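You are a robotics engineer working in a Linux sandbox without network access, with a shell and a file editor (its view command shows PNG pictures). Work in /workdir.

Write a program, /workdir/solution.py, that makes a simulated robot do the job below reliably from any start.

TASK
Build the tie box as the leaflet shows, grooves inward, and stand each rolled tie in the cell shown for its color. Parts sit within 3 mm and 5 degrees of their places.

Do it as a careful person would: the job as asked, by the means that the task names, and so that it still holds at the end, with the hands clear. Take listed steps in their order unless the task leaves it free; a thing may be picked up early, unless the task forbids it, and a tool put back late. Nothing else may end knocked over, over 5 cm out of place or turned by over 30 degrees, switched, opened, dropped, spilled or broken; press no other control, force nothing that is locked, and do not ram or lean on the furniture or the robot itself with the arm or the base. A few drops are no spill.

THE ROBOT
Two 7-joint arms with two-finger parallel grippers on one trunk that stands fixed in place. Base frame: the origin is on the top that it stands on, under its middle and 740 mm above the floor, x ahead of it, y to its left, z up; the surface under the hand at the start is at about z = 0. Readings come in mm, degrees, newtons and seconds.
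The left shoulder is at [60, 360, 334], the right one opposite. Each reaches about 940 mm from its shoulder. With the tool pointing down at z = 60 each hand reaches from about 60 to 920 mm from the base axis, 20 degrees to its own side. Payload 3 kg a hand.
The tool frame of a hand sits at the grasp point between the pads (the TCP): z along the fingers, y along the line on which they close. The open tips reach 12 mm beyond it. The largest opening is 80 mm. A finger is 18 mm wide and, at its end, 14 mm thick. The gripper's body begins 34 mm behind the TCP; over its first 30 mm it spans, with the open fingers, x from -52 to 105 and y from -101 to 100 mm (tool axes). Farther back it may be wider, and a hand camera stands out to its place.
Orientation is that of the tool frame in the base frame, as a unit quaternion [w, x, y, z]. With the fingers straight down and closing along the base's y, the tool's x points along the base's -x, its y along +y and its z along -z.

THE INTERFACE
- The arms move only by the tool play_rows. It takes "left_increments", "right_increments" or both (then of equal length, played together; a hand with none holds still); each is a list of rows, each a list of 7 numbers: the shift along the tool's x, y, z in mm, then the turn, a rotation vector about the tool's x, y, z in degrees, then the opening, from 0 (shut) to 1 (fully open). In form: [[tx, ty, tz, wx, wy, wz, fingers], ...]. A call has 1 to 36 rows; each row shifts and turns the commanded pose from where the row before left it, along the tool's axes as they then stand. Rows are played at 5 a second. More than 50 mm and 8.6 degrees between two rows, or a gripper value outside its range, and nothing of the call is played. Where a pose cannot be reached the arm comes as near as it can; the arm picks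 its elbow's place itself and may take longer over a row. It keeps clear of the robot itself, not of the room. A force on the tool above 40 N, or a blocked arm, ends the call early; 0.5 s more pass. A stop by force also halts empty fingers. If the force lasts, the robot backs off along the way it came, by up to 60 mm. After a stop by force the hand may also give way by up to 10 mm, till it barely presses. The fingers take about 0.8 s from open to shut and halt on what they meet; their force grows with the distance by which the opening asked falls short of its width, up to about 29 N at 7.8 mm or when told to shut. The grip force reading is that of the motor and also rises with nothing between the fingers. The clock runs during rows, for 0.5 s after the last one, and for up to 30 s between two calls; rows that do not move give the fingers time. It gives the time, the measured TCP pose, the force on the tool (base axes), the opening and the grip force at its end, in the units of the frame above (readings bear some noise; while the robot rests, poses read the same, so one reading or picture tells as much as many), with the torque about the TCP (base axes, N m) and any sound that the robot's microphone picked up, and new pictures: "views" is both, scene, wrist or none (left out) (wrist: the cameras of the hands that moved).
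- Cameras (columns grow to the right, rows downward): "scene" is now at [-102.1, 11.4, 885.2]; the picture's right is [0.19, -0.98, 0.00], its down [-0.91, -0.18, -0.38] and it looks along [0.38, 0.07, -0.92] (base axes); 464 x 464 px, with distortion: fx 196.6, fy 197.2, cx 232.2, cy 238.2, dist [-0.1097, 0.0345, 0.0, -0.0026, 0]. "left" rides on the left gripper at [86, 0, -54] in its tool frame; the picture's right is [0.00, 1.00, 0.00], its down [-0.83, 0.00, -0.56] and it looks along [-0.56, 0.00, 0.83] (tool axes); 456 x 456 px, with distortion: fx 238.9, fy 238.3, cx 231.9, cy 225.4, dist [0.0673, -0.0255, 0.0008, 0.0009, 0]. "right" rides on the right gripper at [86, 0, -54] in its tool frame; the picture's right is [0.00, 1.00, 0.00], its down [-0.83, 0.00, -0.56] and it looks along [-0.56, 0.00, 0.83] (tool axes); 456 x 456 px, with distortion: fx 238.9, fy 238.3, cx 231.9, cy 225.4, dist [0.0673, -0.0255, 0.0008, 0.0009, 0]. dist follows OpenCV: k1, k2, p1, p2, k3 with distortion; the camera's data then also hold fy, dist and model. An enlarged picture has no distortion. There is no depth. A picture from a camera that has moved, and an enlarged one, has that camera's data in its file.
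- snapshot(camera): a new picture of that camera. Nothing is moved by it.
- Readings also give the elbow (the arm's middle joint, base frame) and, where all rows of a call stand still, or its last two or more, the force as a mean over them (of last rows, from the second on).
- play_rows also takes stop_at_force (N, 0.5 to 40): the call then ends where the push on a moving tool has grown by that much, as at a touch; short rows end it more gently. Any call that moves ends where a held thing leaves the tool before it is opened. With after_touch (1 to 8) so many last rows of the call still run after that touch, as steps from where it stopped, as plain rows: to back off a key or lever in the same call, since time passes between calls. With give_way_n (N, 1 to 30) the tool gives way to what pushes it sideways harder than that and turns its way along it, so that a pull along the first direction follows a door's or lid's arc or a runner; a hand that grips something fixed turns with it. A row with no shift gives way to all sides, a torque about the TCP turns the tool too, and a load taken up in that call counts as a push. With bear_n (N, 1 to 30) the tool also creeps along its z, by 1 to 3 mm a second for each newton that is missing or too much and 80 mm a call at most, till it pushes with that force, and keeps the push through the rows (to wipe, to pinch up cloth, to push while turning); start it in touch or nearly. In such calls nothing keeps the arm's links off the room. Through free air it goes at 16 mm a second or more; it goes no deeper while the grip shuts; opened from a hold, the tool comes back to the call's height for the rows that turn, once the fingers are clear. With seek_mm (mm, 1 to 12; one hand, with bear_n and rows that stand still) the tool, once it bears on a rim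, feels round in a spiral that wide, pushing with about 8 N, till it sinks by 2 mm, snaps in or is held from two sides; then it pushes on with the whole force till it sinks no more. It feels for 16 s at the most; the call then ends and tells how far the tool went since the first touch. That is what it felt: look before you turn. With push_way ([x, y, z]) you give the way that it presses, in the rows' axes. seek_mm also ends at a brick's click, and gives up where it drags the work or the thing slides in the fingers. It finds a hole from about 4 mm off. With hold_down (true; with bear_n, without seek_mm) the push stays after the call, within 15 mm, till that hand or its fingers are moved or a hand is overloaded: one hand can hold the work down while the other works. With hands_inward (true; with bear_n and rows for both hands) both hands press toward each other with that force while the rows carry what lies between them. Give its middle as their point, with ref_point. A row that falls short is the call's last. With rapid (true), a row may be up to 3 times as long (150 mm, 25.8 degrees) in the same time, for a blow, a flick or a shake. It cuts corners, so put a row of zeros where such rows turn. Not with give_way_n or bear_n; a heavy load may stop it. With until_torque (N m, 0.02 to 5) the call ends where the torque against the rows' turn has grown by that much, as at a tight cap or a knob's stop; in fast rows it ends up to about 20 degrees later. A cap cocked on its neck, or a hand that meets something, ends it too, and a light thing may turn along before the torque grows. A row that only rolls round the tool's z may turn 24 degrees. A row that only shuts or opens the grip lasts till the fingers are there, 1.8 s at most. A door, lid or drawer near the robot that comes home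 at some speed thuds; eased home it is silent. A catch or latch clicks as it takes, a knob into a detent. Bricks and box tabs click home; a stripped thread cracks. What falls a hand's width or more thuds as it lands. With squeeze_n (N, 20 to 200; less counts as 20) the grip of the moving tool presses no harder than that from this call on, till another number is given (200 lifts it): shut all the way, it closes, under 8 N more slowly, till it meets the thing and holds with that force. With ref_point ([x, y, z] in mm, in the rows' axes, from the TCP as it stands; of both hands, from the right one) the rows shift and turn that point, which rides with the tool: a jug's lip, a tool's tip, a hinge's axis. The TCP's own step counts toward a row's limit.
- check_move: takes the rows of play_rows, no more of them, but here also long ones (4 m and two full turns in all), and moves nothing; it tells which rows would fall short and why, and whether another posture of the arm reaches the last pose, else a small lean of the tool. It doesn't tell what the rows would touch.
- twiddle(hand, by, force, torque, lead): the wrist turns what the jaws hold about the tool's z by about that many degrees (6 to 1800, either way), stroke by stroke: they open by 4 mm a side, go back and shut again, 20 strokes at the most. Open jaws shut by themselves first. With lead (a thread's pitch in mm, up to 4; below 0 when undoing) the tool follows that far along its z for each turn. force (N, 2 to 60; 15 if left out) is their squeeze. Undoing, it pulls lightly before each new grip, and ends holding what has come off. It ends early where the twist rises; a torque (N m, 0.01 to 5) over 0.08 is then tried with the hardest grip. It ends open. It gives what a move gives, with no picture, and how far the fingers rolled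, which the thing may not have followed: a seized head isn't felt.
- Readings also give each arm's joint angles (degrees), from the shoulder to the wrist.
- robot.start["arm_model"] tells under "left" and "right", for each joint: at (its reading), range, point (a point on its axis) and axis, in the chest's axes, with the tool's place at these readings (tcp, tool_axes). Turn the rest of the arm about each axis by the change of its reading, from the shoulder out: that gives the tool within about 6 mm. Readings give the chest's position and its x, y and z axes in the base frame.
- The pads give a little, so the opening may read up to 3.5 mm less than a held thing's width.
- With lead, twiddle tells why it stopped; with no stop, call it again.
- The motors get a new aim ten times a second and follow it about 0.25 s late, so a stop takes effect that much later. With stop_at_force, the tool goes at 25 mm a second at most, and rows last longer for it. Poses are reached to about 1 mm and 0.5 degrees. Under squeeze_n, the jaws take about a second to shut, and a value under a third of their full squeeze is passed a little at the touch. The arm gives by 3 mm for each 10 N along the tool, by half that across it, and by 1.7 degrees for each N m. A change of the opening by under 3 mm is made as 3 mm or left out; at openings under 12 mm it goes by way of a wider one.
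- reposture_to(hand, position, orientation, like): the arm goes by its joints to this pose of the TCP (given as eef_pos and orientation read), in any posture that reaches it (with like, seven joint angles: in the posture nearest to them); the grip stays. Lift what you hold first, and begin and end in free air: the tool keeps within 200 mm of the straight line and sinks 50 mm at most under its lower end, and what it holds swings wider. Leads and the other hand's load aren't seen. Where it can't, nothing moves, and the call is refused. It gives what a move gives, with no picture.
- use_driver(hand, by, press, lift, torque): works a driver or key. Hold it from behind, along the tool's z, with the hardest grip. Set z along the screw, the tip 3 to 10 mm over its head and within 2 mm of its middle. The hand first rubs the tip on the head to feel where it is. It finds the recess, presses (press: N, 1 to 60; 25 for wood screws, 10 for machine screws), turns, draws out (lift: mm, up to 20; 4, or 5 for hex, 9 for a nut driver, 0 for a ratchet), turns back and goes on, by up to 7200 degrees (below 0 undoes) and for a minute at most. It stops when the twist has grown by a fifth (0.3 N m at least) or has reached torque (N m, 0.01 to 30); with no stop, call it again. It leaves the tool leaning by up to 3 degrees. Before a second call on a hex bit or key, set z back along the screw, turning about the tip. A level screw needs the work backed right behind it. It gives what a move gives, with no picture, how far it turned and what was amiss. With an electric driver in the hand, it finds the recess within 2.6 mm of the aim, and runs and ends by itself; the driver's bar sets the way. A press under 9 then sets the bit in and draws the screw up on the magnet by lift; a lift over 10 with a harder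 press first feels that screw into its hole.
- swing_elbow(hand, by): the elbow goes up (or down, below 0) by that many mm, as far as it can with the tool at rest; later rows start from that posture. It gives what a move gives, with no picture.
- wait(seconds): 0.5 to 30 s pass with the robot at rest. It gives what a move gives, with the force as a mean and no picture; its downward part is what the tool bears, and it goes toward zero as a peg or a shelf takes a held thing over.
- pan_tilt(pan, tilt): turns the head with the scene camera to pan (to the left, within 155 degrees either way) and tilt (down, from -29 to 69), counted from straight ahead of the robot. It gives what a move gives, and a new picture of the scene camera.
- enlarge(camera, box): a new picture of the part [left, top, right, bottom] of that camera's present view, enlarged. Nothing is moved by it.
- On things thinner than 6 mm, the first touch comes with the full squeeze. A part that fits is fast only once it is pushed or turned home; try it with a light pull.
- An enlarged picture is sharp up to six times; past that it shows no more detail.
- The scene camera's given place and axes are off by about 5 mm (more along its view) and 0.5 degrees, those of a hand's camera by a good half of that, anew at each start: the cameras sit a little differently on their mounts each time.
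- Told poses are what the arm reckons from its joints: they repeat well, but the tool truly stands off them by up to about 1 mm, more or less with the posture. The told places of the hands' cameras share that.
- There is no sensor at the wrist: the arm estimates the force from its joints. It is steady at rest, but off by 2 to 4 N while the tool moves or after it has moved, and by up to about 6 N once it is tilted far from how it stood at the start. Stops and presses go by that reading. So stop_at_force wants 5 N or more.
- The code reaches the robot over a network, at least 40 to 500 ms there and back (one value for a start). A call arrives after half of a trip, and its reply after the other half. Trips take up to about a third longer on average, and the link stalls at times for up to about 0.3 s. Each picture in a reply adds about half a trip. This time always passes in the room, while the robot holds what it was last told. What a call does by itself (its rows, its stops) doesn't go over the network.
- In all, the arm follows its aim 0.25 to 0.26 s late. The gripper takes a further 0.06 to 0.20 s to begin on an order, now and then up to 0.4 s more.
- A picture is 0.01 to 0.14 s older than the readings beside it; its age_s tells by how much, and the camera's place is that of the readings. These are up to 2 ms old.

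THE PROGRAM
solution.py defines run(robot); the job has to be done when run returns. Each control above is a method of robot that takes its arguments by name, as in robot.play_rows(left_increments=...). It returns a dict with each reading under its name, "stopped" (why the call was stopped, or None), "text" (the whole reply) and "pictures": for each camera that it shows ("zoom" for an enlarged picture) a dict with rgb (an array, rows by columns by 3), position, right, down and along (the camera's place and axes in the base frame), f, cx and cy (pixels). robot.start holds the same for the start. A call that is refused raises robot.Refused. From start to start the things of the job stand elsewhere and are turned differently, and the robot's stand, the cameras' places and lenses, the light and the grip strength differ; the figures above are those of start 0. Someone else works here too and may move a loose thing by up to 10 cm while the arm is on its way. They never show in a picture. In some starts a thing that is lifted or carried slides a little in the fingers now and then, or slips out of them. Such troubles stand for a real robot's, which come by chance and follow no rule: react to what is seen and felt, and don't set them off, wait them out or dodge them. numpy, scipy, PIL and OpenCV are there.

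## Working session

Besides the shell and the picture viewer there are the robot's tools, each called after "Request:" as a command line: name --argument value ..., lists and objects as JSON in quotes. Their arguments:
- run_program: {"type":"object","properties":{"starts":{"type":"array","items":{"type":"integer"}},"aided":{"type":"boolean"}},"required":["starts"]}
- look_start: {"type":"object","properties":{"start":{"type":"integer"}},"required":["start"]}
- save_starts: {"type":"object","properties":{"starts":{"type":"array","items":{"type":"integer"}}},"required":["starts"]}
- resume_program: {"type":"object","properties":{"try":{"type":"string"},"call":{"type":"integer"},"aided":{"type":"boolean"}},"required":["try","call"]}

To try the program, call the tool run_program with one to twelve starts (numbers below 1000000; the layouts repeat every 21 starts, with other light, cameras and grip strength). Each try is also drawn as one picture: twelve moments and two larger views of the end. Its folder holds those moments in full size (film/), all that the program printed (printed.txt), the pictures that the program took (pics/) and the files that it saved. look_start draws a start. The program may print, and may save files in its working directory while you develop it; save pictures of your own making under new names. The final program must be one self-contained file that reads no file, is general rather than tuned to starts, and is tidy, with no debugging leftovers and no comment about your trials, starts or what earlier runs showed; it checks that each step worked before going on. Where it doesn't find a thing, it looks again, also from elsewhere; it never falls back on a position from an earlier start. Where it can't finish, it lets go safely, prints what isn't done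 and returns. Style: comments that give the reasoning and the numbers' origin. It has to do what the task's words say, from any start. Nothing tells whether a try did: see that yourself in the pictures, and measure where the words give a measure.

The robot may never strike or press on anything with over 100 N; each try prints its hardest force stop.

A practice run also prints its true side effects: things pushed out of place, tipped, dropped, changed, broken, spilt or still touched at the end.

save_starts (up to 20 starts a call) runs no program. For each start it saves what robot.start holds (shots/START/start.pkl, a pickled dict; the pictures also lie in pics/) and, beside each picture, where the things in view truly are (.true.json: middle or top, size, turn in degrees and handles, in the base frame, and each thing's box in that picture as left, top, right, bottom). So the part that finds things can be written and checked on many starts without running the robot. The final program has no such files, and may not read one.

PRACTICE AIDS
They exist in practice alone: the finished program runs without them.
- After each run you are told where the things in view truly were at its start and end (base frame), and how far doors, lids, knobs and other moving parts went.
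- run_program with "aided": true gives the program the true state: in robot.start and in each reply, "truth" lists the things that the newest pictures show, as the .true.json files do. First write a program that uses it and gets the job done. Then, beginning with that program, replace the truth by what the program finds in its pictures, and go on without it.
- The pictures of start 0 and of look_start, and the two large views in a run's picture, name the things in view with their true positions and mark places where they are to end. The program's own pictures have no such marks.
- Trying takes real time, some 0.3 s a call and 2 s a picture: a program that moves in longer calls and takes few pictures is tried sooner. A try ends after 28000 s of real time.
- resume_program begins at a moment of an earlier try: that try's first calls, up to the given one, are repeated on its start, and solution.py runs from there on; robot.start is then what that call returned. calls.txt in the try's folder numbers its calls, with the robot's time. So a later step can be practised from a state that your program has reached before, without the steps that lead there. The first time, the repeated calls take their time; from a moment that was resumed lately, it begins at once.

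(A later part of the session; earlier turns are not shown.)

```bash
cd /workdir && cat src/e_vision.py
```

```text
# ---------------------------------------------------------------------------------------------- finding things by colour

# Colours as measured against the table top, which takes out each camera's cast and exposure:
# log(red / green), log(blue / green), the tolerance of these two, and the range of log(brightness).
COLOURS = {
    'table': (0, 0, .09, -1, .7), 'red': (1.15, .2, .42, -2, .5), 'blue': (-.25, .75, .3, -2, .5),
    'yellow': (.33, -.95, .3, -1.2, .8), 'green': (-.6, -.3, .27, -2, .2), 'purple': (.52, .8, .27, -2, .5),
    'white': (.12, .1, .08, -.25, 1.2), 'felt': (.17, .02, .08, -.3, .6), 'post': (.38, -.36, .16, -1.3, .6),
    'dark wood': (.44, -.14, .17, -1.5, -.2), 'red wood': (.75, -.35, .24, -2.2, .1), 'pale wood': (.27, -.25, .13, -.9, .7),
    'teal': (-.7, .05, .3, -2, 0)}
CELL = 4    # of the grid on which things are searched; it covers the table
GRID = np.stack(np.meshgrid(np.arange(-140, 760, CELL), np.arange(-820, 900, CELL), indexing='ij'), -1).astype(float)


def tints(picture):
    """The picture in the terms of COLOURS."""
    log = np.log(cv2.GaussianBlur(picture.rgb, (0, 0), 1) + 3)
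    tint = np.dstack([log[..., 0] - log[..., 1], log[..., 2] - log[..., 1], log.mean(-1)])
    pale_green = norm(tint[..., :2] - (-.14, -.16)) < .13
    return tint - (np.median(tint[pale_green], 0) if pale_green.mean() > .02 else (-.12, -.17, np.median(tint[..., 2])))


def likeness(tint, colour):
    red, blue, tolerance, dark, bright = COLOURS[colour]
    lit = np.clip(np.minimum(tint[..., 2] - dark, bright - tint[..., 2]) / .15 + .5, 0, 1)
    return (np.clip(2.5 - 1.5 * norm(tint[..., :2] - (red, blue)) / tolerance, 0, 1) * lit).astype(np.float32)


def covered(picture, points, solids, grow):
    """Which points are hidden in the picture by the robot or by one of the solids."""
    rays = points - picture.eye
    hidden = np.zeros(len(points), bool)
    for solid in solids:
        hidden |= solid.hides(picture.eye, points, grow)
    for solid, margin in picture.screens:
        hidden |= solid.hides(picture.eye, points, margin)
    centres, lengths = picture.spheres[:, :3] - picture.eye, norm(rays)[:, None]
    along = np.clip(rays / lengths @ centres.T, 0, lengths)
    misses = norm(centres) ** 2 - 2 * along * (rays / lengths @ centres.T) + along ** 2
    return hidden | (misses < picture.spheres[:, 3] ** 2).any(1)


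class Evidence:
    """Where on the table some pictures show which colour, leaving out the robot and the things already explained."""

    def __init__(self, pictures):
        self.pictures, self.tints = pictures, [tints(picture) for picture in pictures]
        pixels = lattice(*[np.arange(1.5, len(pictures[0].rgb) + 8, 4)] * 2, [0])[:, 1::-1]
        self.grounds = [picture.on_level(pixels, 0) for picture in pictures]
        self.hidden = [covered(picture, ground, [], 0) for picture, ground in zip(pictures, self.grounds)]

    def explain(self, solids):
        for picture, ground, hidden in zip(self.pictures, self.grounds, self.hidden):
            for solid in solids:
                hidden |= solid.hides(picture.eye, ground, 4)

    def level(self, colour, z):
        """How much each cell of the grid, at height z, looks like the colour, and whether it is seen at all."""
        total = np.zeros(GRID.shape, np.float32)
        for picture, tint, hidden in zip(self.pictures, self.tints, self.hidden):
            side = round(len(hidden) ** .5)
            seen = cv2.resize(1 - hidden.reshape(side, side).astype(np.float32), None, fx=4, fy=4)[:len(tint), :len(tint)]
            corner = np.r_[GRID[0, 0], z] - picture.eye
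            rays = picture.pose[:3, :3].T @ np.c_[(0, CELL, 0), (CELL, 0, 0), corner]
            lens = np.array([[picture.f, 0, picture.centre[0]], [0, picture.f, picture.centre[1]], [0, 0, 1]])
            warped = cv2.warpPerspective(np.dstack([likeness(tint, colour) * seen, seen]), lens @ rays, GRID.shape[1::-1],
                                         flags=cv2.INTER_LINEAR | cv2.WARP_INVERSE_MAP)
            total += warped * ((GRID - GRID[0, 0]) @ picture.pose[:2, 2] + corner @ picture.pose[:3, 2] > 0)[..., None]
        return total[..., 0] / np.maximum(total[..., 1], 1), np.minimum(total[..., 1], 1)

    def best(self, shape, allowed=True, rest=np.eye(4), turns=None):
        """The score (1 at best) and the pose of the best match.  What is not seen counts a little for it."""
        layers = {}
        for colour, weight, points in shape.marks:
            for x, y, z in apply(rest, points):
                layers.setdefault((colour, round(z / 2) * 2), []).append((x, y, weight / len(points)))
        maps = {key: self.level(*key) for key in layers}
        maps = {key: like + .3 * (1 - seen) for key, (like, seen) in maps.items()}
        half = int(max(norm(np.array(points)[:, :2]).max() for points in layers.values()) / CELL) + 1
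        found = []
        for turn in turns or shape.turns:
            score = 0
            for key, points in layers.items():
                kernel = np.zeros((2 * half + 1,) * 2, np.float32)
                cells = np.round(np.array(points)[:, :2] @ rot(2, turn)[:2, :2].T / CELL).astype(int) + half
                np.add.at(kernel, tuple(cells.T), np.array(points)[:, 2])
                score = score + cv2.filter2D(maps[key], -1, kernel, borderType=cv2.BORDER_REPLICATE)
            score = np.where(allowed, cv2.GaussianBlur(score, (3, 3), 0), -1)
            at = np.unravel_index(score.argmax(), score.shape)
            found.append((float(score[at]), upright(*GRID[at], 0, turn) @ rest))
        return max(found, key=lambda match: match[0])


# ---------------------------------------------------------------------------------------------- measuring things by edges

def gradients(picture):
    """The colour gradients along the picture's columns and rows, and the least one that stands for an edge."""
    if picture.gradients is None:
        smooth = cv2.GaussianBlur(picture.rgb, (0, 0), .9)
        du, dv = (cv2.Sobel(smooth, -1, *order, scale=1 / 8) for order in ((1, 0), (0, 1)))
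        grain = np.percentile(np.hypot(norm(du), norm(dv)), 30)
        picture.gradients = du, dv, 1.5 * grain + .008 * smooth.mean(-1)
    return picture.gradients


def visible_edges(picture, shape, pose, solids, spacing):
    """Points about `spacing` pixels apart on those edges that the picture should show, and their directions."""
    edges, eye = shape.edges, apply(inv(pose), picture.eye)
    if shape.hull[0].radius:    # a cylinder also has two lines of outline
        sides = shape.half[0] * np.array([-eye[1], eye[0]]) / norm(eye[:2]) * [[1], [-1]]
        edges = np.vstack([edges, [[(x, y, 0), (x, y, shape.height)] for x, y in sides]])
    ends = picture.pixels(apply(pose, edges))
    counts = np.clip(norm(ends[:, 1] - ends[:, 0]) / spacing, 0, 200).round().astype(int)
    index = np.repeat(np.arange(len(edges)), counts)
    share = np.concatenate([(np.arange(count) + .5) / max(count, 1) for count in counts])
    ways = edges[index, 1] - edges[index, 0]
    points = edges[index, 0] + share[:, None] * ways
    placed = apply(pose, points)
    keep = picture.inside(picture.pixels(placed), 4) & ((placed - picture.eye) @ picture.pose[:3, 2] > 15)
    for solid in shape.blocks:
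        keep &= ~solid.hides(eye, points, -2.5 if solid.radius else -.3)
    keep[keep] = ~covered(picture, placed[keep], solids, .7)
    return points[keep], ways[keep] / norm(ways[keep])[:, None]


def normals_of(picture, pose, points, ways):
    pixels = picture.pixels(apply(pose, points))
    along = picture.pixels(apply(pose, points + ways)) - pixels
    return pixels, along[:, ::-1] * (-1, 1) / (norm(along)[:, None] + 1e-9)


def search(picture, shape, pose, ranges, solids):
    """Tries a grid of shifts and turns within `ranges`, then finer ones, for the pose whose edges lie best on
    the picture's.  Returns the length of edge that agrees, in pixels, and that pose."""
    du, dv, floor = gradients(picture)
    uu, vv, uv = (du * du).sum(-1), (dv * dv).sum(-1), (du * dv).sum(-1)
    # Edges as vectors of twice their angle, so that they can be blurred; strong ones count no more than clear ones.
    field = np.dstack([uu - vv, 2 * uv]) / (uu + vv + (2.5 * floor) ** 2)[..., None]
    pixel = norm(apply(pose, (0, 0, shape.height / 2)) - picture.eye) / picture.f
    levers = np.r_[1, 1, 1, np.radians([max(shape.size, shape.height) * .7] * 2 + [shape.size * .7])]
    spans = np.array(ranges) * levers
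    while True:
        step = max(spans.max() / (5 if (spans > 0).sum() < 4 else 3), .8 * pixel)
        points, ways = visible_edges(picture, shape, pose, solids, max(5, step / pixel))
        if len(points) < 6:
            return 0, pose
        moves = np.array(list(itertools.product(*[np.linspace(-s, s, 2 * int(np.ceil(s / step)) + 1) for s in spans]))) / levers
        turns = pose[:3, :3] @ Rotation.from_rotvec(moves[:, 3:], degrees=True).as_matrix()
        pixels = picture.pixels(points @ np.swapaxes(turns, 1, 2) + apply(pose, moves[:, None, :3]))
        x, y = normals_of(picture, pose, points, ways)[1].T
        blurred = cv2.GaussianBlur(field, (0, 0), max(.6 * step / pixel, .6))
        scores = (picture.sample(blurred, pixels) * np.c_[x * x - y * y, 2 * x * y]).sum((1, 2))
        pose = pose @ motion(moves[scores.argmax()])
        if step <= 1.5 * pixel:
            return 5 * scores.max(), pose
        spans = np.minimum(spans, 1.5 * step)


def match_edges(picture, shape, pose, solids, reach):
    """For points on the model's edges, the nearest edge in the picture within `reach` pixels across them.

    Returns the points that have one, the normals, the edges' places along these, and how many points were tried.
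    """
    points, ways = visible_edges(picture, shape, pose, solids, 4)
    if not len(points):
        return points, np.zeros((0, 2)), np.zeros(0), 0
    pixels, normals = normals_of(picture, pose, points, ways)
    du, dv, floor = gradients(picture)
    steps = np.arange(-reach - .5, reach + .6, .5)
    probes = pixels[:, None, None] + normals[:, None, None] * steps[:, None, None] + (normals[:, ::-1] * (-1, 1))[:, None, None] * [[-1.5], [0], [1.5]]
    across = norm((picture.sample(du, probes) * normals[:, 0, None, None, None] + picture.sample(dv, probes) * normals[:, 1, None, None, None]).mean(2))
    across /= picture.sample(floor, pixels)[:, None]
    before, here, after = across[:, :-2], across[:, 1:-1], across[:, 2:]
    merit = np.where((here > before) & (here >= after) & (here > 1.3), np.sqrt(here) * np.exp(-(steps[1:-1] / reach) ** 2), 0)
    rows, best = np.arange(len(points)), merit.argmax(1)
    before, here, after = before[rows, best], here[rows, best], after[rows, best]
    offsets = steps[1:-1][best] + .25 * (before - after) / np.minimum(before - 2 * here + after, -1e-6)
    found = merit.max(1) > 0
    return points[found], normals[found], ((pixels * normals).sum(1) + offsets)[found], len(points)


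def misfit(picture, pose, matches):
    points, normals, places, _ = matches
    return (picture.pixels(apply(pose, points)) * normals).sum(1) - places


def fit(pictures, shape, pose, spread, solids, prior=None):
    """Refines a nearly right pose.  `spread` tells how far it may be off `prior` along and about its own axes.

    Returns the pose, the share of its visible edges that lie on edges of the pictures, and their length in pixels.
    """
    prior, spread = pose if prior is None else prior, np.maximum(spread, 1e-3)
    for reach in 4, 3, 2:
        matches = [match_edges(picture, shape, pose, solids, reach) for picture in pictures]
        for _ in range(3):
            errors = np.array([np.concatenate([misfit(picture, pose @ motion(v), m) for picture, m in zip(pictures, matches)])
                               for v in np.vstack([np.zeros(6), .01 * np.eye(6)])])
            J, weights = (errors[1:] - errors[0]) / .01, 1 / (1 + (errors[0] / (.25 * reach)) ** 2)
            pose = pose @ motion(np.linalg.solve(J * weights @ J.T + np.diag(spread ** -2.),
                                                 difference(pose, prior) / spread ** 2 - J * weights @ errors[0]))
    agreeing = (np.abs(errors[0]) < 1.2).sum()
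    return pose, agreeing / max(sum(m[3] for m in matches), 1), 4 * agreeing


def calibrate(camera, pictures, base, solids, camera_spread, base_spread):
    """Finds how the camera truly sits, from pictures of the base, and corrects the base's pose with it."""
    matches = []
    for picture in pictures:
        pose = search(picture, BASE, base.pose, (16, 16, 0, 0, 0, 3), solids)[1]
        pose = fit([picture], BASE, pose, (9, 9, 6, 1, 1, 3), solids)[0]
        matches.append(match_edges(picture, BASE, pose, solids, 2))
    # Besides, each view may be off a little by itself, as the arm's told poses are.
    spread = np.r_[camera_spread, base_spread, np.tile([.3] * 3 + [.06] * 3, len(pictures))]

    def errors(scaled):
        v = (scaled * spread).reshape(-1, 6)
        for picture, own in zip(pictures, v[2:]):
            picture.pose = picture.told @ motion(v[0] + own)
        pixels = np.concatenate([misfit(picture, base.pose @ motion(v[1]), m) for picture, m in zip(pictures, matches)])
        return np.r_[np.arcsinh(3 * pixels) / 3, scaled]

    result = least_squares(errors, np.zeros(len(spread)))
    if np.mean(np.abs(result.fun[:-len(spread)]) < .4) < .7 or min(len(m[0]) for m in matches) < 25:
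        raise Trouble(f'the {camera.name} camera does not see the base clearly')
    v = (result.x * spread).reshape(-1, 6)
    camera.correction, base.pose = motion(v[0]), base.pose @ motion(v[1])
    for picture in pictures:
        picture.pose = picture.told @ camera.correction
    return result, v
```

```bash
cd /workdir && cat src/f_plan.py src/g_look.py dev/log.py dev/exp1.py
```

```text
# ---------------------------------------------------------------------------------------------- planning

def turned(T, angles):
    return [T @ upright(0, 0, 0, angle) for angle in angles]


def same_poses(shape, pose):
    """The poses in which the part looks and serves the same as in this one."""
    if shape.hull[0].radius:
        return turned(pose, range(0, 360, 15))
    return turned(pose, (0, 180) if shape.half[1] < 3 else (0,))    # dividers have no inner side


def grips(shape):
    """Ways to hold a part, best first: (cost, pose of the tool in the part's frame).

    The hand may lean about the line on which it closes, so the pads still lie flat; that lets it reach beside
    the mast and close to its own shoulder.  At a positive lean the camera's side is the higher one.
    """
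    found = []
    for lean in 0, 10, 20, 30, 40, 50, -10, -18:
        cost = abs(lean) * (.8 if lean > 0 else 1.5) + max(lean - 30, 0)
        height = shape.height - 9 + 6 * np.sin(np.radians(abs(lean)))
        if shape.hull[0].radius:
            places = [(0, 0, 0)]
        elif shape is POST:
            places = [(0, 0, yaw) for yaw in range(0, 360, 90)]
        else:
            # A board's end is measured best straight below the camera, and has to be in its view.
            below = (rot(1, lean) @ CAMERA)[0]
            ends = np.arange(86, 30, -14)
            places = [(.4 * abs(end - below) + .5 * max(abs(shape.half[0] - end) - 20, 0), side * (end - shape.half[0]), 90 - 90 * side)
                      for end in np.r_[ends, ends[0] + 14] for side in (1, -1)
                      if (end * np.cos(np.radians(lean)) < CAMERA[0] + 1 if lean >= 0 else end < 80)]
        found += [(cost + more, frame((x, 0, height), rot(2, yaw) @ FINGERS_DOWN @ rot(1, lean))) for more, x, yaw in places]
    return sorted(found, key=lambda grip: grip[0])


def load_spheres(shape, pose):
    """Spheres that hold a part at that pose."""
    radius = max(13, shape.half[1] * 1.25)
    xs = np.linspace(-1, 1, int(shape.half[0] / 10) + 1) * (shape.half[0] - 8) if shape.half[0] > 30 else [0]
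    centres = apply(pose, lattice(xs, [0], np.linspace(radius - 4, shape.height + 4 - radius, 3)))
    return np.c_[centres, np.full(len(centres), radius)]


class Move:
    """A plan to carry a part: the hand, its grip, the poses from and to, and the ways down to both."""

    def __init__(self, cost=np.inf, hand=None, grip=None, source=None, target=None, pick=None, place=None):
        self.cost, self.hand, self.grip, self.source, self.target = cost, hand, grip, source, target
        self.pick, self.place = pick, place


class Table:
    """What stands where, and how the arms can get at it."""

    def __init__(self, hands):
        self.hands = hands
        self.things = []
        self.room = []    # the walls

    def other(self, hand):
        return self.hands[1 - self.hands.index(hand)]

    def solids(self, *but):
        return [solid for thing in self.things if thing not in but for solid in thing.solids]

    def space(self, hand, width, but=(), load=None, other=None):
        """The space for one arm while the other stands at rest, or as the spheres `other` tell."""
        idle = self.other(hand)
        top = block((-300, 1000), (-1000, 1000), (-50, 0))
        return Space(hand.arm, self.solids(*but) + [top], MAST + idle.arm.foot() + self.room,
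                     idle.spheres(idle.rest) if other is None else other, width, load)

    def plan(self, thing, targets):
        """The best move of the thing to each of the targets."""
        shape, moves = thing.shape, [Move() for _ in targets]
        lift = shape.height + 14 if shape.half[0] > 30 else 55    # a board has to clear the tops of the others
        for hand in self.hands:
            taking = self.space(hand, 2 * shape.half[1] + open_by(shape), [thing])
            leaving = self.space(hand, 2 * shape.half[1] + LET_GO, [thing])

            def best_way(space, pose, grip, lift):
                ways = []
                for same in same_poses(shape, pose):
                    ways.append((*space.way_down(same @ grip, lift), same))
                return min(ways, key=lambda way: way[0])

            for cost, grip in grips(shape):
                if cost + 5 >= max(move.cost for move in moves):
                    break
                pick = best_way(taking, thing.pose, grip, lift)
                for i, target in enumerate(targets):
                    if cost + pick[0] + 5 < moves[i].cost:
                        place = best_way(leaving, target, grip, 72 if shape.half[0] > 30 or shape.hull[0].radius else 55)
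                        if cost + pick[0] + place[0] < moves[i].cost:
                            moves[i] = Move(cost + pick[0] + place[0], hand, grip, pick[3], place[3], pick[1:3], place[1:3])
        return moves


def open_by(shape):
    """How much wider than a part the jaws open to take it: the boards stand too close for more."""
    return 7 if shape.half[0] > 30 else 14


LET_GO = 6    # how much wider than a part they open to leave it
CAMERA = np.array([86., 0, -54])    # in the tool frame

# The leaflet's steps 2 to 6: the places in the base's frame, all with the grooves inward.
STEPS = [
    ('corner post', [upright(x * PEG[0], y * PEG[1], FLOOR, yaw) for x, y, yaw in ((-1, -1, 0), (1, -1, 90), (1, 1, 180), (-1, 1, 270))]),
    ('long wall', [upright(0, -PEG[1], FLOOR, 0), upright(0, PEG[1], FLOOR, 180)]),
    ('short wall', [upright(PEG[0], 0, FLOOR, 90), upright(-PEG[0], 0, FLOOR, 270)]),
    ('long divider', [upright(0, 0, FLOOR)]),
    ('cross divider', [upright(x * PITCH / 2, 0, FLOOR, 90) for x in (-1, 1)])]
# Steps 7 and 8: the back row of cells, then the front row.
CELLS = [upright(x * PITCH, y * PITCH / 2, FLOOR) for y in (1, -1) for x in (-1, 0, 1)]


# ---------------------------------------------------------------------------------------------- looking about

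LOOSE = {**{colour + ' tie': (shape, 1) for colour, shape in TIES.items()}, 'corner post': (POST, 4)}
# Where the scene camera cannot see: before the shoulders, round the mast and beside the arms' feet.
BLIND_SPOTS = [(190, -440), (100, 0), (200, 420), (0, -100), (0, 100), (60, -240), (60, 240), (200, -600), (480, -300), (400, 60)]


class Lookout(Table):
    """Moves the arms about and keeps the poses of all things up to date."""

    def __init__(self, robot):
        super().__init__([Hand(robot, name) for name in ('left', 'right')])
        self.robot, self.scene = robot, Camera(robot, 'scene')
        self.base = self.rack = self.leaflet = None
        self.on_table = True

    def named(self, name):
        return [thing for thing in self.things if thing.name == name]

    def hiders(self, *but):
        return self.solids(*but) + [solid.moved(hand.pose @ hand.in_hand) for hand in self.hands
                                    if hand.held and hand.held not in but for solid in hand.held.shape.hull]

    def mask(self, picture, hand=None, tool=None):
        """Notes in the picture what parts of the robot may be in view."""
        picture.screens = [(solid, 6) for solid in MAST + self.hands[0].arm.foot() + self.hands[1].arm.foot()]
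        picture.spheres = np.vstack([h.spheres(h.q)[:14 if h is hand else None] for h in self.hands]) + (0, 0, 0, 8)
        if hand:
            picture.screens += [(solid.moved(tool), 1.5) for solid in hand_blocks(hand.width)]
        return picture

    def shoot(self, hand=None, points=None):
        """A picture of the points by the hand's camera, or by the scene camera."""
        picture = (hand or self.scene).shoot(points)
        return self.mask(picture, hand, hand and hand.pose)

    def share_seen(self, picture, points, *but):
        ahead = (points - picture.eye) @ picture.pose[:3, 2] > 15
        return np.mean(ahead & picture.inside(picture.pixels(points)) & ~covered(picture, points, self.hiders(*but), 0))

    def travel(self, hand, q):
        """Brings the arm to the posture q, after the other one has got out of the way."""
        for mover, goal in (self.other(hand), self.other(hand).rest), (hand, q):
            if np.abs(mover.q - goal).max() > .7:
                idle = self.other(mover)
                load = mover.held and load_spheres(mover.held.shape, mover.in_hand)
                for posture in self.space(mover, mover.width, (), load, idle.spheres(idle.q)).route(mover.q, goal):
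                    mover.reposture(posture)

    def viewpoints(self, hand, points, distance, but=()):
        """Postures from which the hand's camera sees the points, as (cost, posture, tool pose), best first."""
        space, found = self.space(hand, hand.width), []
        view = copy.copy(hand.camera.view)
        # The fingers leave the view free from -9 to 51 degrees off the tool's z.
        centre = CAMERA + distance * rot(1, -21)[:, 2]
        for yaw, lean, roll in itertools.product(range(0, 360, 30), (21, 0, 45), (0, -25, 25)):
            R = rot(2, yaw) @ FINGERS_DOWN @ rot(1, lean) @ rot(0, roll)
            T = frame(points.mean(0) - R @ centre, R)
            if (lean == 21 or not roll) and space.hand_gap(T) > 35 and space.tool_spheres(T, False)[0][:, 2].min() > 125:
                view.pose = T @ hand.mount
                cost = 150 * (1 - self.share_seen(self.mask(view, hand, T), points, *but)) + .8 * np.hypot(lean - 21, roll)
                found += [(cost + more, q, T) for more, q in space.best_postures(T, 1, hand.q)]
        return sorted(found, key=lambda option: option[0])

    def go_and_see(self, points, distance, but=(), rank=0):
        """Brings the hand that sees the points best to its viewpoint, or to a later choice, and returns that hand."""
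        options = [(cost + 25 * (np.abs(self.other(hand).q - self.other(hand).rest).max() > 1), hand, q)
                   for hand in self.hands for cost, q, _ in self.viewpoints(hand, points, distance, but)[:12]]
        if not options:
            raise Trouble('no camera gets a view')
        _, hand, q = sorted(options, key=lambda option: option[0])[3 * rank % len(options)]
        self.travel(hand, q)
        return hand

    def locate(self, picture, thing, reach, turns=(0,), turn=0):
        """Measures a thing that stands within `reach` mm and `turn` degrees of its pose, turned by one of `turns`."""
        shape, solids = thing.shape, self.hiders(thing)
        tries = sorted((search(picture, shape, pose, (reach, reach, 0, 0, 0, turn), solids) for pose in turned(thing.pose, turns)),
                       key=lambda found: -found[0])
        fits = [fit([picture], shape, pose, (5, 5, 0, 0, 0, turn), solids) for _, pose in tries[:4]]
        return max(fits, key=lambda result: result[1] * result[2])

    def take_stock(self, hand, pictures):
        """Checks the ties and posts that these pictures show, forgets those that are gone and finds missing ones."""
        evidence = Evidence(pictures)
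        loose = [thing for thing in self.things if thing.name in LOOSE and thing.seat is None]
        evidence.explain(self.hiders(*loose))

        def sharpest(thing):
            shares = [self.share_seen(picture, apply(thing.pose, thing.shape.marks[0][2]), thing) for picture in pictures]
            picture = pictures[int(np.argmax(shares))]
            return picture, max(shares), norm(thing.pose[:3, 3] - picture.eye) / picture.f

        def measure(thing, pose):
            if thing.shape is POST:    # its grooves show only in an enlargement
                thing.pose = pose
                picture = self.shoot(hand, thing.corners(16))
                thing.pose, share, _ = self.locate(picture, thing, 8, range(0, 360, 30), 15)
            else:
                thing.pose = pose
                thing.pose, share, _ = self.locate(sharpest(thing)[0], thing, 7)
            thing.blur = sharpest(thing)[2]
            return share

        for name, (shape, count) in LOOSE.items():
            for thing in self.named(name):
                _, share, blur = sharpest(thing)
                if thing in loose and share > .7 and blur < 2.5:
                    score, pose = evidence.best(shape, norm(GRID - thing.pose[:2, 3]) < 25)
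                    if score < .35:
                        self.things.remove(thing)
                        continue
                    if blur < .5 * thing.blur or norm(pose[:2, 3] - thing.pose[:2, 3]) > 12:
                        measure(thing, pose)
                evidence.explain(thing.solids)
            while len(self.named(name)) + sum(bool(h.held) and h.held.name == name for h in self.hands) < count:
                room = np.min([solid.distance(np.dstack([GRID, np.full(GRID.shape[:2], 10)])) for solid in self.solids()], 0)
                score, pose = evidence.best(shape, self.on_table & (room > shape.half[0] - 6))
                if score < .56:
                    break
                self.things.append(Thing(name, shape, pose))
                measure(self.things[-1], pose)
                evidence.explain(self.things[-1].solids)

    def missing(self):
        held = [hand.held.name for hand in self.hands if hand.held]
        return [name for name, (_, count) in LOOSE.items() if len(self.named(name)) + held.count(name) < count]

    def overview(self):
        """Three enlargements of the scene camera that together show the table."""
        return [self.shoot(None, lattice((-60, 600), (y - 270, y + 270), (0, 75))) for y in (-380, 70, 500)]

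    def search_table(self):
        """Looks for missing ties and posts with the hands' cameras."""
        for rank in range(2):
            for x, y in BLIND_SPOTS:
                if self.missing():
                    hand = self.go_and_see(ring(circle(35, 8) + (x, y), [30]), 270, rank=rank)
                    self.take_stock(hand, [self.shoot(hand)])
        if self.missing():
            raise Trouble('cannot find: ' + ', '.join(self.missing()))

    def survey(self):
        """Finds the table's edges and everything on it, and calibrates the cameras."""
        for hand in self.hands:    # up and back, away from whatever may stand on the table
            x, y, z = hand.pose[:3, 3]
            hand.move(raised(hand.pose, 40), frame((min(x, x / 2 + 280), y, max(z, 390)), hand.pose[:3, :3]), step=45)
        left = self.hands[0]
        self.travel(left, self.hands[1].rest)    # so it hides the least

        evidence = Evidence([self.shoot()])
        green = cv2.blur(evidence.level('table', 0)[0], (9, 9)) > .8
        xs, ys = GRID[green.sum(1) > 25, 0, 0], GRID[0, green.sum(0) > 25, 1]
        self.on_table = ((GRID > (xs[0], ys[0])) & (GRID < (xs[-1], ys[-1]))).all(-1)
        # The table stands against the back wall and 200 mm from the wall on the right.
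        self.room = [block((xs[-1], 2000), (-2000, 2000), (-100, 1500)), block((-900, 2000), (-2000, ys[0] - 170), (-100, 1500))]
        score, pose = evidence.best(CAN, self.on_table)
        if score > .55:
            self.things.append(Thing('spray can', CAN, pose))

        tiles = self.overview()
        evidence = Evidence(tiles)
        for name, shape in ('leaflet', LEAFLET), ('base', BASE), ('rack', RACK):
            score, pose = evidence.best(shape, self.on_table)
            self.things.append(Thing(name, shape, pose))
            evidence.explain([solid.moved(pose) for solid in shape.blocks])
        self.leaflet, self.base, self.rack = self.things[-3:]
        self.things += [Thing(name, BOARDS[name], self.rack.pose @ T) for name, T in RACKED]

        for hand in self.hands:
            pictures, taken = [], []
            options = self.viewpoints(hand, apply(self.base.pose, ring(rectangle(104, 68), [FLOOR])), 250, [self.base])
            for _ in range(4):    # good views, as unlike each other as can be
                _, q, T = min(options, key=lambda o: o[0] + .2 * np.abs(o[1] - hand.q).max()
                              - 1.5 * min([60] + [norm(difference(t, o[2])[3:]) for t in taken]))
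                self.travel(hand, q)
                taken.append(T)
                pictures.append(self.shoot(hand, self.base.corners(25)))
            calibrate(hand.camera, pictures, self.base, self.solids(self.base), [3] * 3 + [.4] * 3, (15, 15, .3, .03, .03, 3))
        calibrate(self.scene, tiles[1:2], self.base, self.solids(self.base), [6] * 3 + [.6] * 3, [.01] * 6)
        return tiles


import pickle, time, traceback
np.set_printoptions(precision=2, suppress=True, linewidth=220)
LOG = open('log.txt', 'w')
def log(*a):
    print(*a, file=LOG, flush=True)
class Spy:
    def __init__(self, robot):
        self._r, self.start, self.Refused, self.n, self.pic = robot, robot.start, robot.Refused, 0, 0
    def __getattr__(self, name):
        f = getattr(self._r, name)
        def call(**k):
            self.n += 1
            try:
                r = f(**k)
            except self._r.Refused as e:
                log(f'#{self.n} {name} REFUSED', str(e)[:200], np.array(k.get('like', 0))); raise
            if name == 'reposture_to':
                q = np.array(r[k['hand'] + '_joint angles'])
                log(f'#{self.n} t{r["t"]:.0f} rep {k["hand"][0]}', np.array(k['position']).round(), q.round(), 'OFF %.1f' % np.abs(q - k['like']).max() if np.abs(q - k['like']).max() > 2 else '', r['stopped'] or '')
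            elif name == 'play_rows':
                h = 'left' if 'left_increments' in k else 'right'; rows = np.array(k[h + '_increments'])
                log(f'#{self.n} t{r["t"]:.0f} rows {h[0]} {len(rows)}', np.array(r[h + '_eef_pos']), 'F', np.array(r[h + '_wrist_force']), 'w', r[h + '_width'], r['stopped'] or '',
                    *[l[:200] for l in r['text'].split('\n') if not l.startswith(('t:', 'left_', 'right_', 'chest', 'head')) and l.strip()][:3])
            elif name == 'enlarge':
                log(f'#{self.n} pic', k['camera'], k['box'])
            return r
        return call

_cal=calibrate
def calibrate(camera,pictures,base,*a):
    r,v=_cal(camera,pictures,base,*a); n=len(v)*6
    print(camera.name,v[0],'base',base.pose[:3,3],round(yaw_of(base.pose),2),'px',np.median(np.abs(r.fun[:-n])).round(3),len(r.fun),'own',np.abs(v[2:]).max(0))
    return r,v
def run(robot):
    robot=Spy(robot)
    j=Lookout(robot); tiles=j.survey()
    for h in j.hands: log(h.mount[:3,3],np.array(h.mounts))
    pickle.dump({h.name:h.camera.correction for h in j.hands},open('corr.pkl','wb'))
    j.travel(j.hands[0],j.hands[1].rest)
    j.take_stock(None,j.overview())
    print(j.missing()); j.search_table()
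    for t in j.things: log(t.name,t.pose[:3,3],round(yaw_of(t.pose),1),round(t.blur,2))
    h=j.hands[0]
    for d in 130,190,300,400:
        _,q,T=j.viewpoints(h,apply(j.base.pose,ring(rectangle(60,60),[12])),d,[j.base])[0] if d>170 else j.viewpoints(h,apply(j.base.pose,ring(rectangle(60,60),[12])),200,[j.base])[0]
        j.travel(h,q)
        if d<170: h.move(raised(h.aim,-55))
        j.shoot(h,j.base.corners(20)); log('base view',d)
        if d==190:
            for x,y in PEGS: j.shoot(h,apply(j.base.pose,lattice((x-25,x+25),(y-25,y+25),(12,32))))
        if d<170: h.move(raised(h.aim,55))
    # mast pictures
    for h in j.hands:
        for el,az,z in (30,0,110),(25,h.arm.side*50,110),(65,h.arm.side*25,110),(15,h.arm.side*30,110),(40,h.arm.side*80,100):
            d=-rot(2,az)@rot(1,-el)[:,0]; opts=[]; sp=j.space(h,80)
            for roll in range(0,360,30):
                x=np.cross([0,0,1],d); x/=norm(x); R=np.c_[x,np.cross(d,x),d]@rot(2,roll)@rot(1,21)
                T=frame(np.array((50,0,z))-R@(CAMERA+240*rot(1,-21)[:,2]),R)
                if sp.hand_gap(T)>30: opts+=sp.best_postures(T,1,h.q)
            if opts:
                try:
                    j.travel(h,min(opts,key=lambda o:o[0])[1]); j.shoot(h,lattice((-60,90),(-60,60),(0,180))); log('mast view',h.name,el,az)
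                except Trouble as e: log(e)
```

View /workdir/start0/pics/000_scene.png

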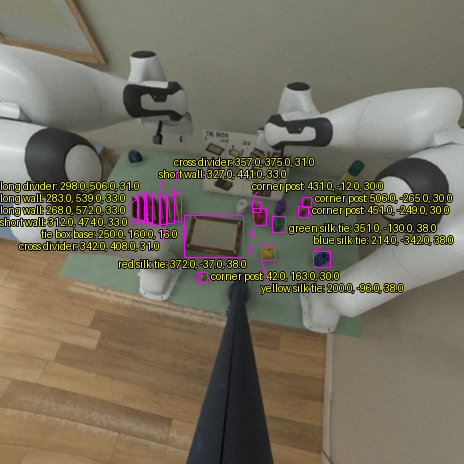

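```bash
cd /workdir && cat dev/util.py dev/truth.py dev/draw.py tmp/feas.py; ls runs | tail -50; cat runs/011_start9/printed.txt; head -70 runs/011_start9/log.txt
```

```text
import numpy as np, cv2, json
np.set_printoptions(precision=2, suppress=True, linewidth=160)
def load(path):
    d=json.load(open(path[:-4]+'.json'))
    for k in ['position','right','down','along','dist']:
        if k in d: d[k]=np.array(d[k],float)
    d['rgb']=cv2.imread(path)[...,::-1].copy(); return d
def project(pic, P):
    d = np.atleast_2d(P) - pic['position']
    x = d @ pic['right'] / (d @ pic['along']); y = d @ pic['down'] / (d @ pic['along'])
    k = pic.get('dist', np.zeros(5)); r2 = x*x+y*y
    g = 1 + k[0]*r2 + k[1]*r2*r2
    return np.c_[pic['cx']+pic['f']*(x*g+2*k[2]*x*y+k[3]*(r2+2*x*x)), pic['cy']+pic.get('fy',pic['f'])*(y*g+k[2]*(r2+2*y*y)+2*k[3]*x*y)]
def ray(pic,uv):
    uv=np.atleast_2d(uv).astype(float)
    K=np.array([[pic['f'],0,pic['cx']],[0,pic.get('fy',pic['f']),pic['cy']],[0,0,1]])
    n=cv2.undistortPoints(uv[:,None],K,pic.get('dist',np.zeros(5)))[:,0]
    return n[:,:1]*pic['right']+n[:,1:]*pic['down']+pic['along']
def onz(pic,uv,z):
    r=ray(pic,uv); return pic['position']+r*((z-pic['position'][2])/r[:,2:])
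def rect(pic,c,yaw,hx,hy,res):
    a=np.radians(yaw); ex=np.array([np.cos(a),np.sin(a),0]); ey=np.array([-np.sin(a),np.cos(a),0])
    X,Y=np.meshgrid(np.arange(-hx,hx,res),np.arange(hy,-hy,-res))
    P=np.array(c,float)+X[...,None]*ex+Y[...,None]*ey
    uv=project(pic,P.reshape(-1,3)).reshape(*X.shape,2).astype(np.float32)
    return cv2.remap(pic['rgb'],uv[...,0],uv[...,1],cv2.INTER_CUBIC)
def peaks(prof,res,x0,thr=0.15):
    from scipy.ndimage import gaussian_filter1d
    g=np.linalg.norm(gaussian_filter1d(prof.astype(float),1.5,axis=0,order=1),axis=1)
    out=[]
    for i in range(1,len(g)-1):
        if g[i]>g[i-1] and g[i]>=g[i+1] and g[i]>thr*g.max():
            out.append((round(float(x0+res*(i+0.5*(g[i-1]-g[i+1])/(g[i-1]-2*g[i]+g[i+1]))),2),round(float(g[i]),1)))
    return out
def plane(pic,o,ex,ey,xr,yr,res,grid=20):
    X,Y=np.meshgrid(np.arange(*xr,res),np.arange(yr[1],yr[0],-res))
    P=np.array(o,float)+X[...,None]*np.array(ex,float)+Y[...,None]*np.array(ey,float)
    uv=project(pic,P.reshape(-1,3)).reshape(*X.shape,2).astype(np.float32)
    im=cv2.remap(pic['rgb'],uv[...,0],uv[...,1],cv2.INTER_CUBIC)[...,::-1].copy()
    if grid:
        ov=im.copy()
        for g in range(-2000,2000,grid):
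            u=int(round((g-xr[0])/res)); v=int(round((yr[1]-g)/res))
            cv2.line(ov,(u,0),(u,9999),(0,255,255),1); cv2.line(ov,(0,v),(9999,v),(0,255,255),1)
        im=cv2.addWeighted(im,.75,ov,.25,0)
        for g in range(-2000,2000,grid*2):
            u=int(round((g-xr[0])/res)); v=int(round((yr[1]-g)/res))
            cv2.putText(im,str(g),(u,im.shape[0]-4),0,.4,(0,0,255),1); cv2.putText(im,str(g),(0,v),0,.4,(0,0,255),1)
    return im
def tri(*obs):
    A=np.zeros((3,3));b=np.zeros(3)
    for pic,uv in obs:
        r=ray(pic,uv)[0]; r/=np.linalg.norm(r); M=np.eye(3)-np.outer(r,r); A+=M; b+=M@pic['position']
    return np.linalg.solve(A,b)
import json,glob,pickle,numpy as np
def truth(s):
    out=[]
    for f in glob.glob(f'/workdir/shots/{s}/pics/*.true.json'):
        for t in json.load(open(f))['things']:
            if not any(t['name']==o['name'] and np.allclose(t['centre'],o['centre']) for o in out): out.append(t)
    return out
def start(s): return pickle.load(open(f'/workdir/shots/{s}/start.pkl','rb'))
def tiles(s): return sorted(glob.glob(glob.glob(f'/workdir/runs/00[89]_start{s}')[0]+'/pics/*zoom.png'))
from lib import *
def draw(p,things,scale=2,solids=None,labels=None):
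    im=cv2.resize(np.clip(p.rgb[...,::-1]*1.3,0,255).astype(np.uint8),None,fx=scale,fy=scale,interpolation=cv2.INTER_CUBIC)
    for i,t in enumerate(things):
        others=[s for o in things if o is not t for s in o.solids] if solids is None else solids
        pts,_=visible_edges(p,t.shape,t.pose,others,3)
        for u,v in (p.pixels(apply(t.pose,pts))+.5)*scale-.5: cv2.circle(im,(int(round(u)),int(round(v))),0 if scale<2 else 1,(255,255,0),-1)
        if len(pts) and labels:
            u,v=p.pixels(t.pose[:3,3])*scale; cv2.putText(im,labels[i],(int(u),int(v)+10),0,.45,(0,255,255),1)
    return im
def grid(ims,cols,out='/workdir/tmp/m.png'):
    h=max(i.shape[0] for i in ims); w=max(i.shape[1] for i in ims)
    ims=[np.pad(i,((0,h-i.shape[0]),(0,w-i.shape[1]),(0,0))) for i in ims]
    while len(ims)%cols: ims.append(0*ims[0])
    cv2.imwrite(out,np.vstack([np.hstack(ims[i:i+cols]) for i in range(0,len(ims),cols)]))
import sys,time; sys.path.insert(0,'dev')
from util import *; from truth import *; from lib import *
L=pickle.load(open('dev/layouts.pkl','rb'))
class R: pass
def world(s):
    r=R(); r.start=start(s); t=Table([Hand(r,n) for n in ('left','right')])
    for n,T in L[s]['things']:
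        if n=='rack':
            t.things+=[Thing(m,BOARDS[m],T@U) for m,U in RACKED]
        if n=='can' and T[0,3]<500: continue
        t.things.append(Thing('corner post' if n=='post' else n,dict(leaflet=LEAFLET,can=CAN,base=BASE,rack=RACK,post=POST,**TIES)[n],T))
    t.room=[block((-500,1500),(L[s]['right']-170,-2000),(-100,1500)),block((L[s]['back'],2000),(-2000,2000),(-100,1500))]
    return t
def desc(m):
    if m.hand is None: return '--'
    lean=np.degrees(np.arcsin(m.grip[2,0]))
    return f'{m.hand.name[0]}{m.cost:.0f}'+(f'/{lean:.0f}°' if abs(lean)>1 else '')+(f'@{m.grip[0,3]:.0f}' if abs(m.grip[0,3])>22 else '')
if __name__=='__main__':
  for s in map(int,sys.argv[1:]):
    t=world(s); t0=time.time(); base=[x for x in t.things if x.name=='base'][0]; out=[]
    if s==0: print([h.arm.tool(h.rest)[:3,3] for h in t.hands])
    for name,seats in STEPS+[(c,[T]) for c,T in zip(('green','purple','white','red','blue','yellow'),CELLS)]:
        parts=[x for x in t.things if x.name==name]; tg=[base.pose@T for T in seats]
        if not parts: continue
        M=[t.plan(p,tg) for p in parts]
        r,c=linear_sum_assignment(np.minimum([[m.cost for m in row] for row in M],1e4))
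        out.append(name[:1]+name.split()[-1][:1]+':'+','.join(desc(M[i][j]) for i,j in zip(r,c)))
        for i,j in zip(r,c): parts[i].pose=tg[j]
    print(s,*out,f'{time.time()-t0:.0f}s',flush=True)
002_start1
003_start2
004_start2
005_start2
006_start2
007_start2
008_start0
008_start1
008_start2
008_start3
008_start4
008_start5
008_start6
008_start7
008_start8
008_start9
009_start10
009_start11
009_start12
009_start13
009_start14
009_start15
009_start16
009_start17
009_start18
009_start19
010_start9
011_start9
left [-2.5   1.05  1.82 -0.3  -0.23 -0.04] base [301.4   27.43   0.02] -175.31 px 0.125 2138 own [0.04 0.05 0.06 0.01 0.03 0.03]
right [ 0.19 -2.58  6.34  0.2  -0.08  0.04] base [299.9   27.63   0.81] -175.14 px 0.173 1454 own [0.92 0.28 0.56 0.05 0.12 0.05]
scene [-0.49  7.05  1.62  0.41  0.07  0.65] base [299.9   27.63   0.81] -175.14 px 0.124 255 own [0.   0.02 0.   0.   0.   0.01]
['corner post']
#1 t1 rows l 3 [582.1 185.3 389.9] F [ 0.3  1.7 -0.1] w 80.0  left joints allow a turn about the tool's z of: [220.0, -100.0]
#2 t3 rows r 3 [ 579.9 -290.6  390. ] F [ 2.5 -0.5 -0.5] w 80.0  right joints allow a turn about the tool's z of: [110.0, -210.0]
#3 t5 rep r [ 423. -392.  454.] [ -5. -36.  -0. 135.   0.  80.  -0.]  
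#4 t7 rep l [423. 392. 454.] [ -5. -36.  -0. 135.  -0.  80.   0.]  
#5 pic scene [0, 0, 464, 464]
#6 pic scene [243, 168, 392, 317]
#7 pic scene [139, 171, 286, 318]
#8 pic scene [37, 172, 186, 321]
#9 t13 rep l [361.  28. 181.] [ 15.   5.  28. 136.  14.  56.  34.] OFF 2.5 
#10 pic left [62, 0, 379, 317]
#11 t16 rep l [330. -25. 181.] [ 45.  11.  11. 126.  -4.  64.  -2.]  
#12 pic left [45, 0, 431, 386]
#13 t18 rep l [270. -25. 181.] [ 48.   2.  18. 139. -22.  54. -38.]  
#14 pic left [32, 0, 426, 394]
#15 t21 rep l [239.  28. 181.] [ 72. -15.  -9. 162. -45.  30. -77.] OFF 2.2 
#16 pic left [61, 0, 378, 317]
#17 t24 rep l [462. 301. 314.] [ 18. -25.  -4. 149. -22.  55. -39.]  
#18 t27 rep l [359. 569. 454.] [-34. -36.  -1. 135.  -0.  80.   0.]  
#19 t29 rep r [301.  24. 191.] [ 20.  -3.  38. 145.   3.  37. -35.] OFF 2.1 
#20 pic right [13, 0, 442, 429]
#21 t30 rep l [359. 569. 454.] [-34. -36.  -1. 135.  -0.  80.   0.]  
#22 t32 rep r [387. -11. 165.] [ 31.  12.   7. 130.  31.  59.  -8.]  
#23 pic right [47, 0, 367, 320]
#24 t34 rep l [359. 569. 454.] [-34. -36.  -1. 135.  -0.  80.   0.]  
#25 t36 rep r [364. -80. 141.] [-11.   5.  40. 149.  63.  49.  37.] OFF 2.5 
#26 pic right [32, 0, 417, 385]
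#27 t38 rep l [359. 569. 454.] [-34. -36.  -1. 135.  -0.  80.   0.]  
#28 t40 rep r [387.  66. 165.] [ 47.  27.   1. 105.  13.  78.  67.]  
#29 pic right [96, 0, 431, 335]
[ 86.12  -0.12 -53.5 ] [[ 0.65  0.3   0.23 -0.02 -0.12  0.04]
 [-0.97 -0.47 -0.14 -0.14  0.11 -0.24]
 [-0.64  0.16  0.09 -0.02  0.05 -0.17]
 [-0.68  0.23  0.19 -0.    0.01 -0.01]]
[ 86.63  -0.35 -53.21] [[ 1.27  0.4   0.17 -0.15  0.14  0.15]
 [-1.59 -0.28  0.16  0.08 -0.11 -0.27]
 [-1.55  1.01  0.57  0.07 -0.06 -0.2 ]
 [ 0.04 -0.03  0.22  0.05 -0.05  0.01]]
#30 t44 rep r [ 423. -392.  454.] [ -5. -36.  -0. 135.  -0.  80.   0.]  
#31 t46 rep l [423. 392. 454.] [ -5. -36.  -0. 135.   0.  80.   0.]  
#32 pic scene [242, 166, 393, 317]
#33 pic scene [139, 171, 287, 319]
#34 pic scene [37, 174, 186, 323]
#35 pic scene [216, 206, 293, 283]
#36 pic scene [251, 183, 328, 260]
#37 pic scene [228, 167, 305, 244]
#38 t54 rep l [514.  -0. 385.] [ 30.  -0.   3. 114.  21.  60.  23.] OFF 3.8 
#39 t57 rep l [ 244. -356.  201.] [71. 35.  1. 94. 42. 40. 46.] OFF 2.0 
#40 pic left [0, 0, 456, 456]
#41 pic left [218, 105, 303, 190]
spray can [ 628. -580.    0.] 0.0 inf
leaflet [496.  64.   0.] -90.0 inf
base [299.9   27.63   0.81] -175.1 inf
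rack [244. 288.   0.] -24.0 inf
cross divider [200.07 189.34   8.  ] -24.0 inf
cross divider [214.71 222.22   8.  ] -24.0 inf
short wall [229.36 255.11   8.  ] -24.0 inf
short wall [244. 288.   8.] -24.0 inf
long divider [258.64 320.89   8.  ] -24.0 inf
long wall [273.29 353.78   8.  ] -24.0 inf
long wall [287.93 386.66   8.  ] -24.0 inf
red tie [ 488.84 -271.83   -0.  ] 0.0 1.93
blue tie [ 339.73 -153.18   -0.  ] -0.0 1.76
yellow tie [ 275.39 -337.83   -0.  ] -0.0 1.79
green tie [ 472.19 -374.17   -0.  ] -0.0 1.97
purple tie [  46.76 -164.05   -0.  ] 0.0 1.6
white tie [ 434.05 -493.32   -0.  ] 0.0 2.02
corner post [ 229.37 -120.8    -0.  ] -108.1 1.68
corner post [ 342.22 -304.73   -0.  ] 0.7 1.82
corner post [ 428.69 -201.64   -0.  ] 166.2 1.85
corner post [ 175.6  -412.88   -0.  ] -86.7 1.16
```

```bash
cd /workdir && ls runs/011_start9/pics | grep png | tr '\n' ' '; cat tmp/mont.py; ls runs/008_start3/pics | grep png| tr '\n' ' '; python tmp/mont.py tmp/m.png 3 456 runs/011_start9/pics/010_zoom.png runs/011_start9/pics/012_zoom.png runs/011_start9/pics/033_zoom.png
```

```text
000_left.png 000_right.png 000_scene.png 006_zoom.png 007_zoom.png 008_zoom.png 009_zoom.png 012_zoom.png 014_zoom.png 016_zoom.png 019_zoom.png 024_zoom.png 028_zoom.png 032_zoom.png 035_zoom.png 039_zoom.png 040_zoom.png 041_zoom.png 042_zoom.png 043_zoom.png 045_zoom.png 049_zoom.png 050_zoom.png 054_zoom.png 057_zoom.png 058_zoom.png 059_zoom.png 061_zoom.png 062_zoom.png 064_zoom.png 067_zoom.png 069_zoom.png 072_zoom.png 074_zoom.png 077_zoom.png 082_zoom.png 089_zoom.png 092_zoom.png 095_zoom.png 097_zoom.png 102_zoom.png import sys,cv2,numpy as np
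out=sys.argv[1]; cols=int(sys.argv[2]); size=int(sys.argv[3]); fs=sys.argv[4:]
ims=[]
for f in fs:
    im=cv2.imread(f); h,w=im.shape[:2]; s=size/max(h,w)
    im=cv2.resize(im,None,fx=s,fy=s,interpolation=cv2.INTER_CUBIC if s>1 else cv2.INTER_AREA)
    c=np.zeros((size,size,3),np.uint8); c[:im.shape[0],:im.shape[1]]=im[:size,:size]
    cv2.putText(c,f.split('/')[-1][:-4],(3,14),0,0.5,(0,255,255),1)
    ims.append(c)
while len(ims)%cols: ims.append(np.zeros_like(ims[0]))
cv2.imwrite(out,np.vstack([np.hstack(ims[i:i+cols]) for i in range(0,len(ims),cols)]))
000_left.png 000_right.png 000_scene.png 006_zoom.png 007_zoom.png 008_zoom.png 009_scene.png [ WARN:0@0.008] global loadsave.cpp:275 findDecoder imread_('runs/011_start9/pics/010_zoom.png'): can't open/read file: check file path/integrity
Traceback (most recent call last):
  File "/workdir/tmp/mont.py", line 5, in <module>
    im=cv2.imread(f); h,w=im.shape[:2]; s=size/max(h,w)
                          ^^^^^^^^
AttributeError: 'NoneType' object has no attribute 'shape'
```

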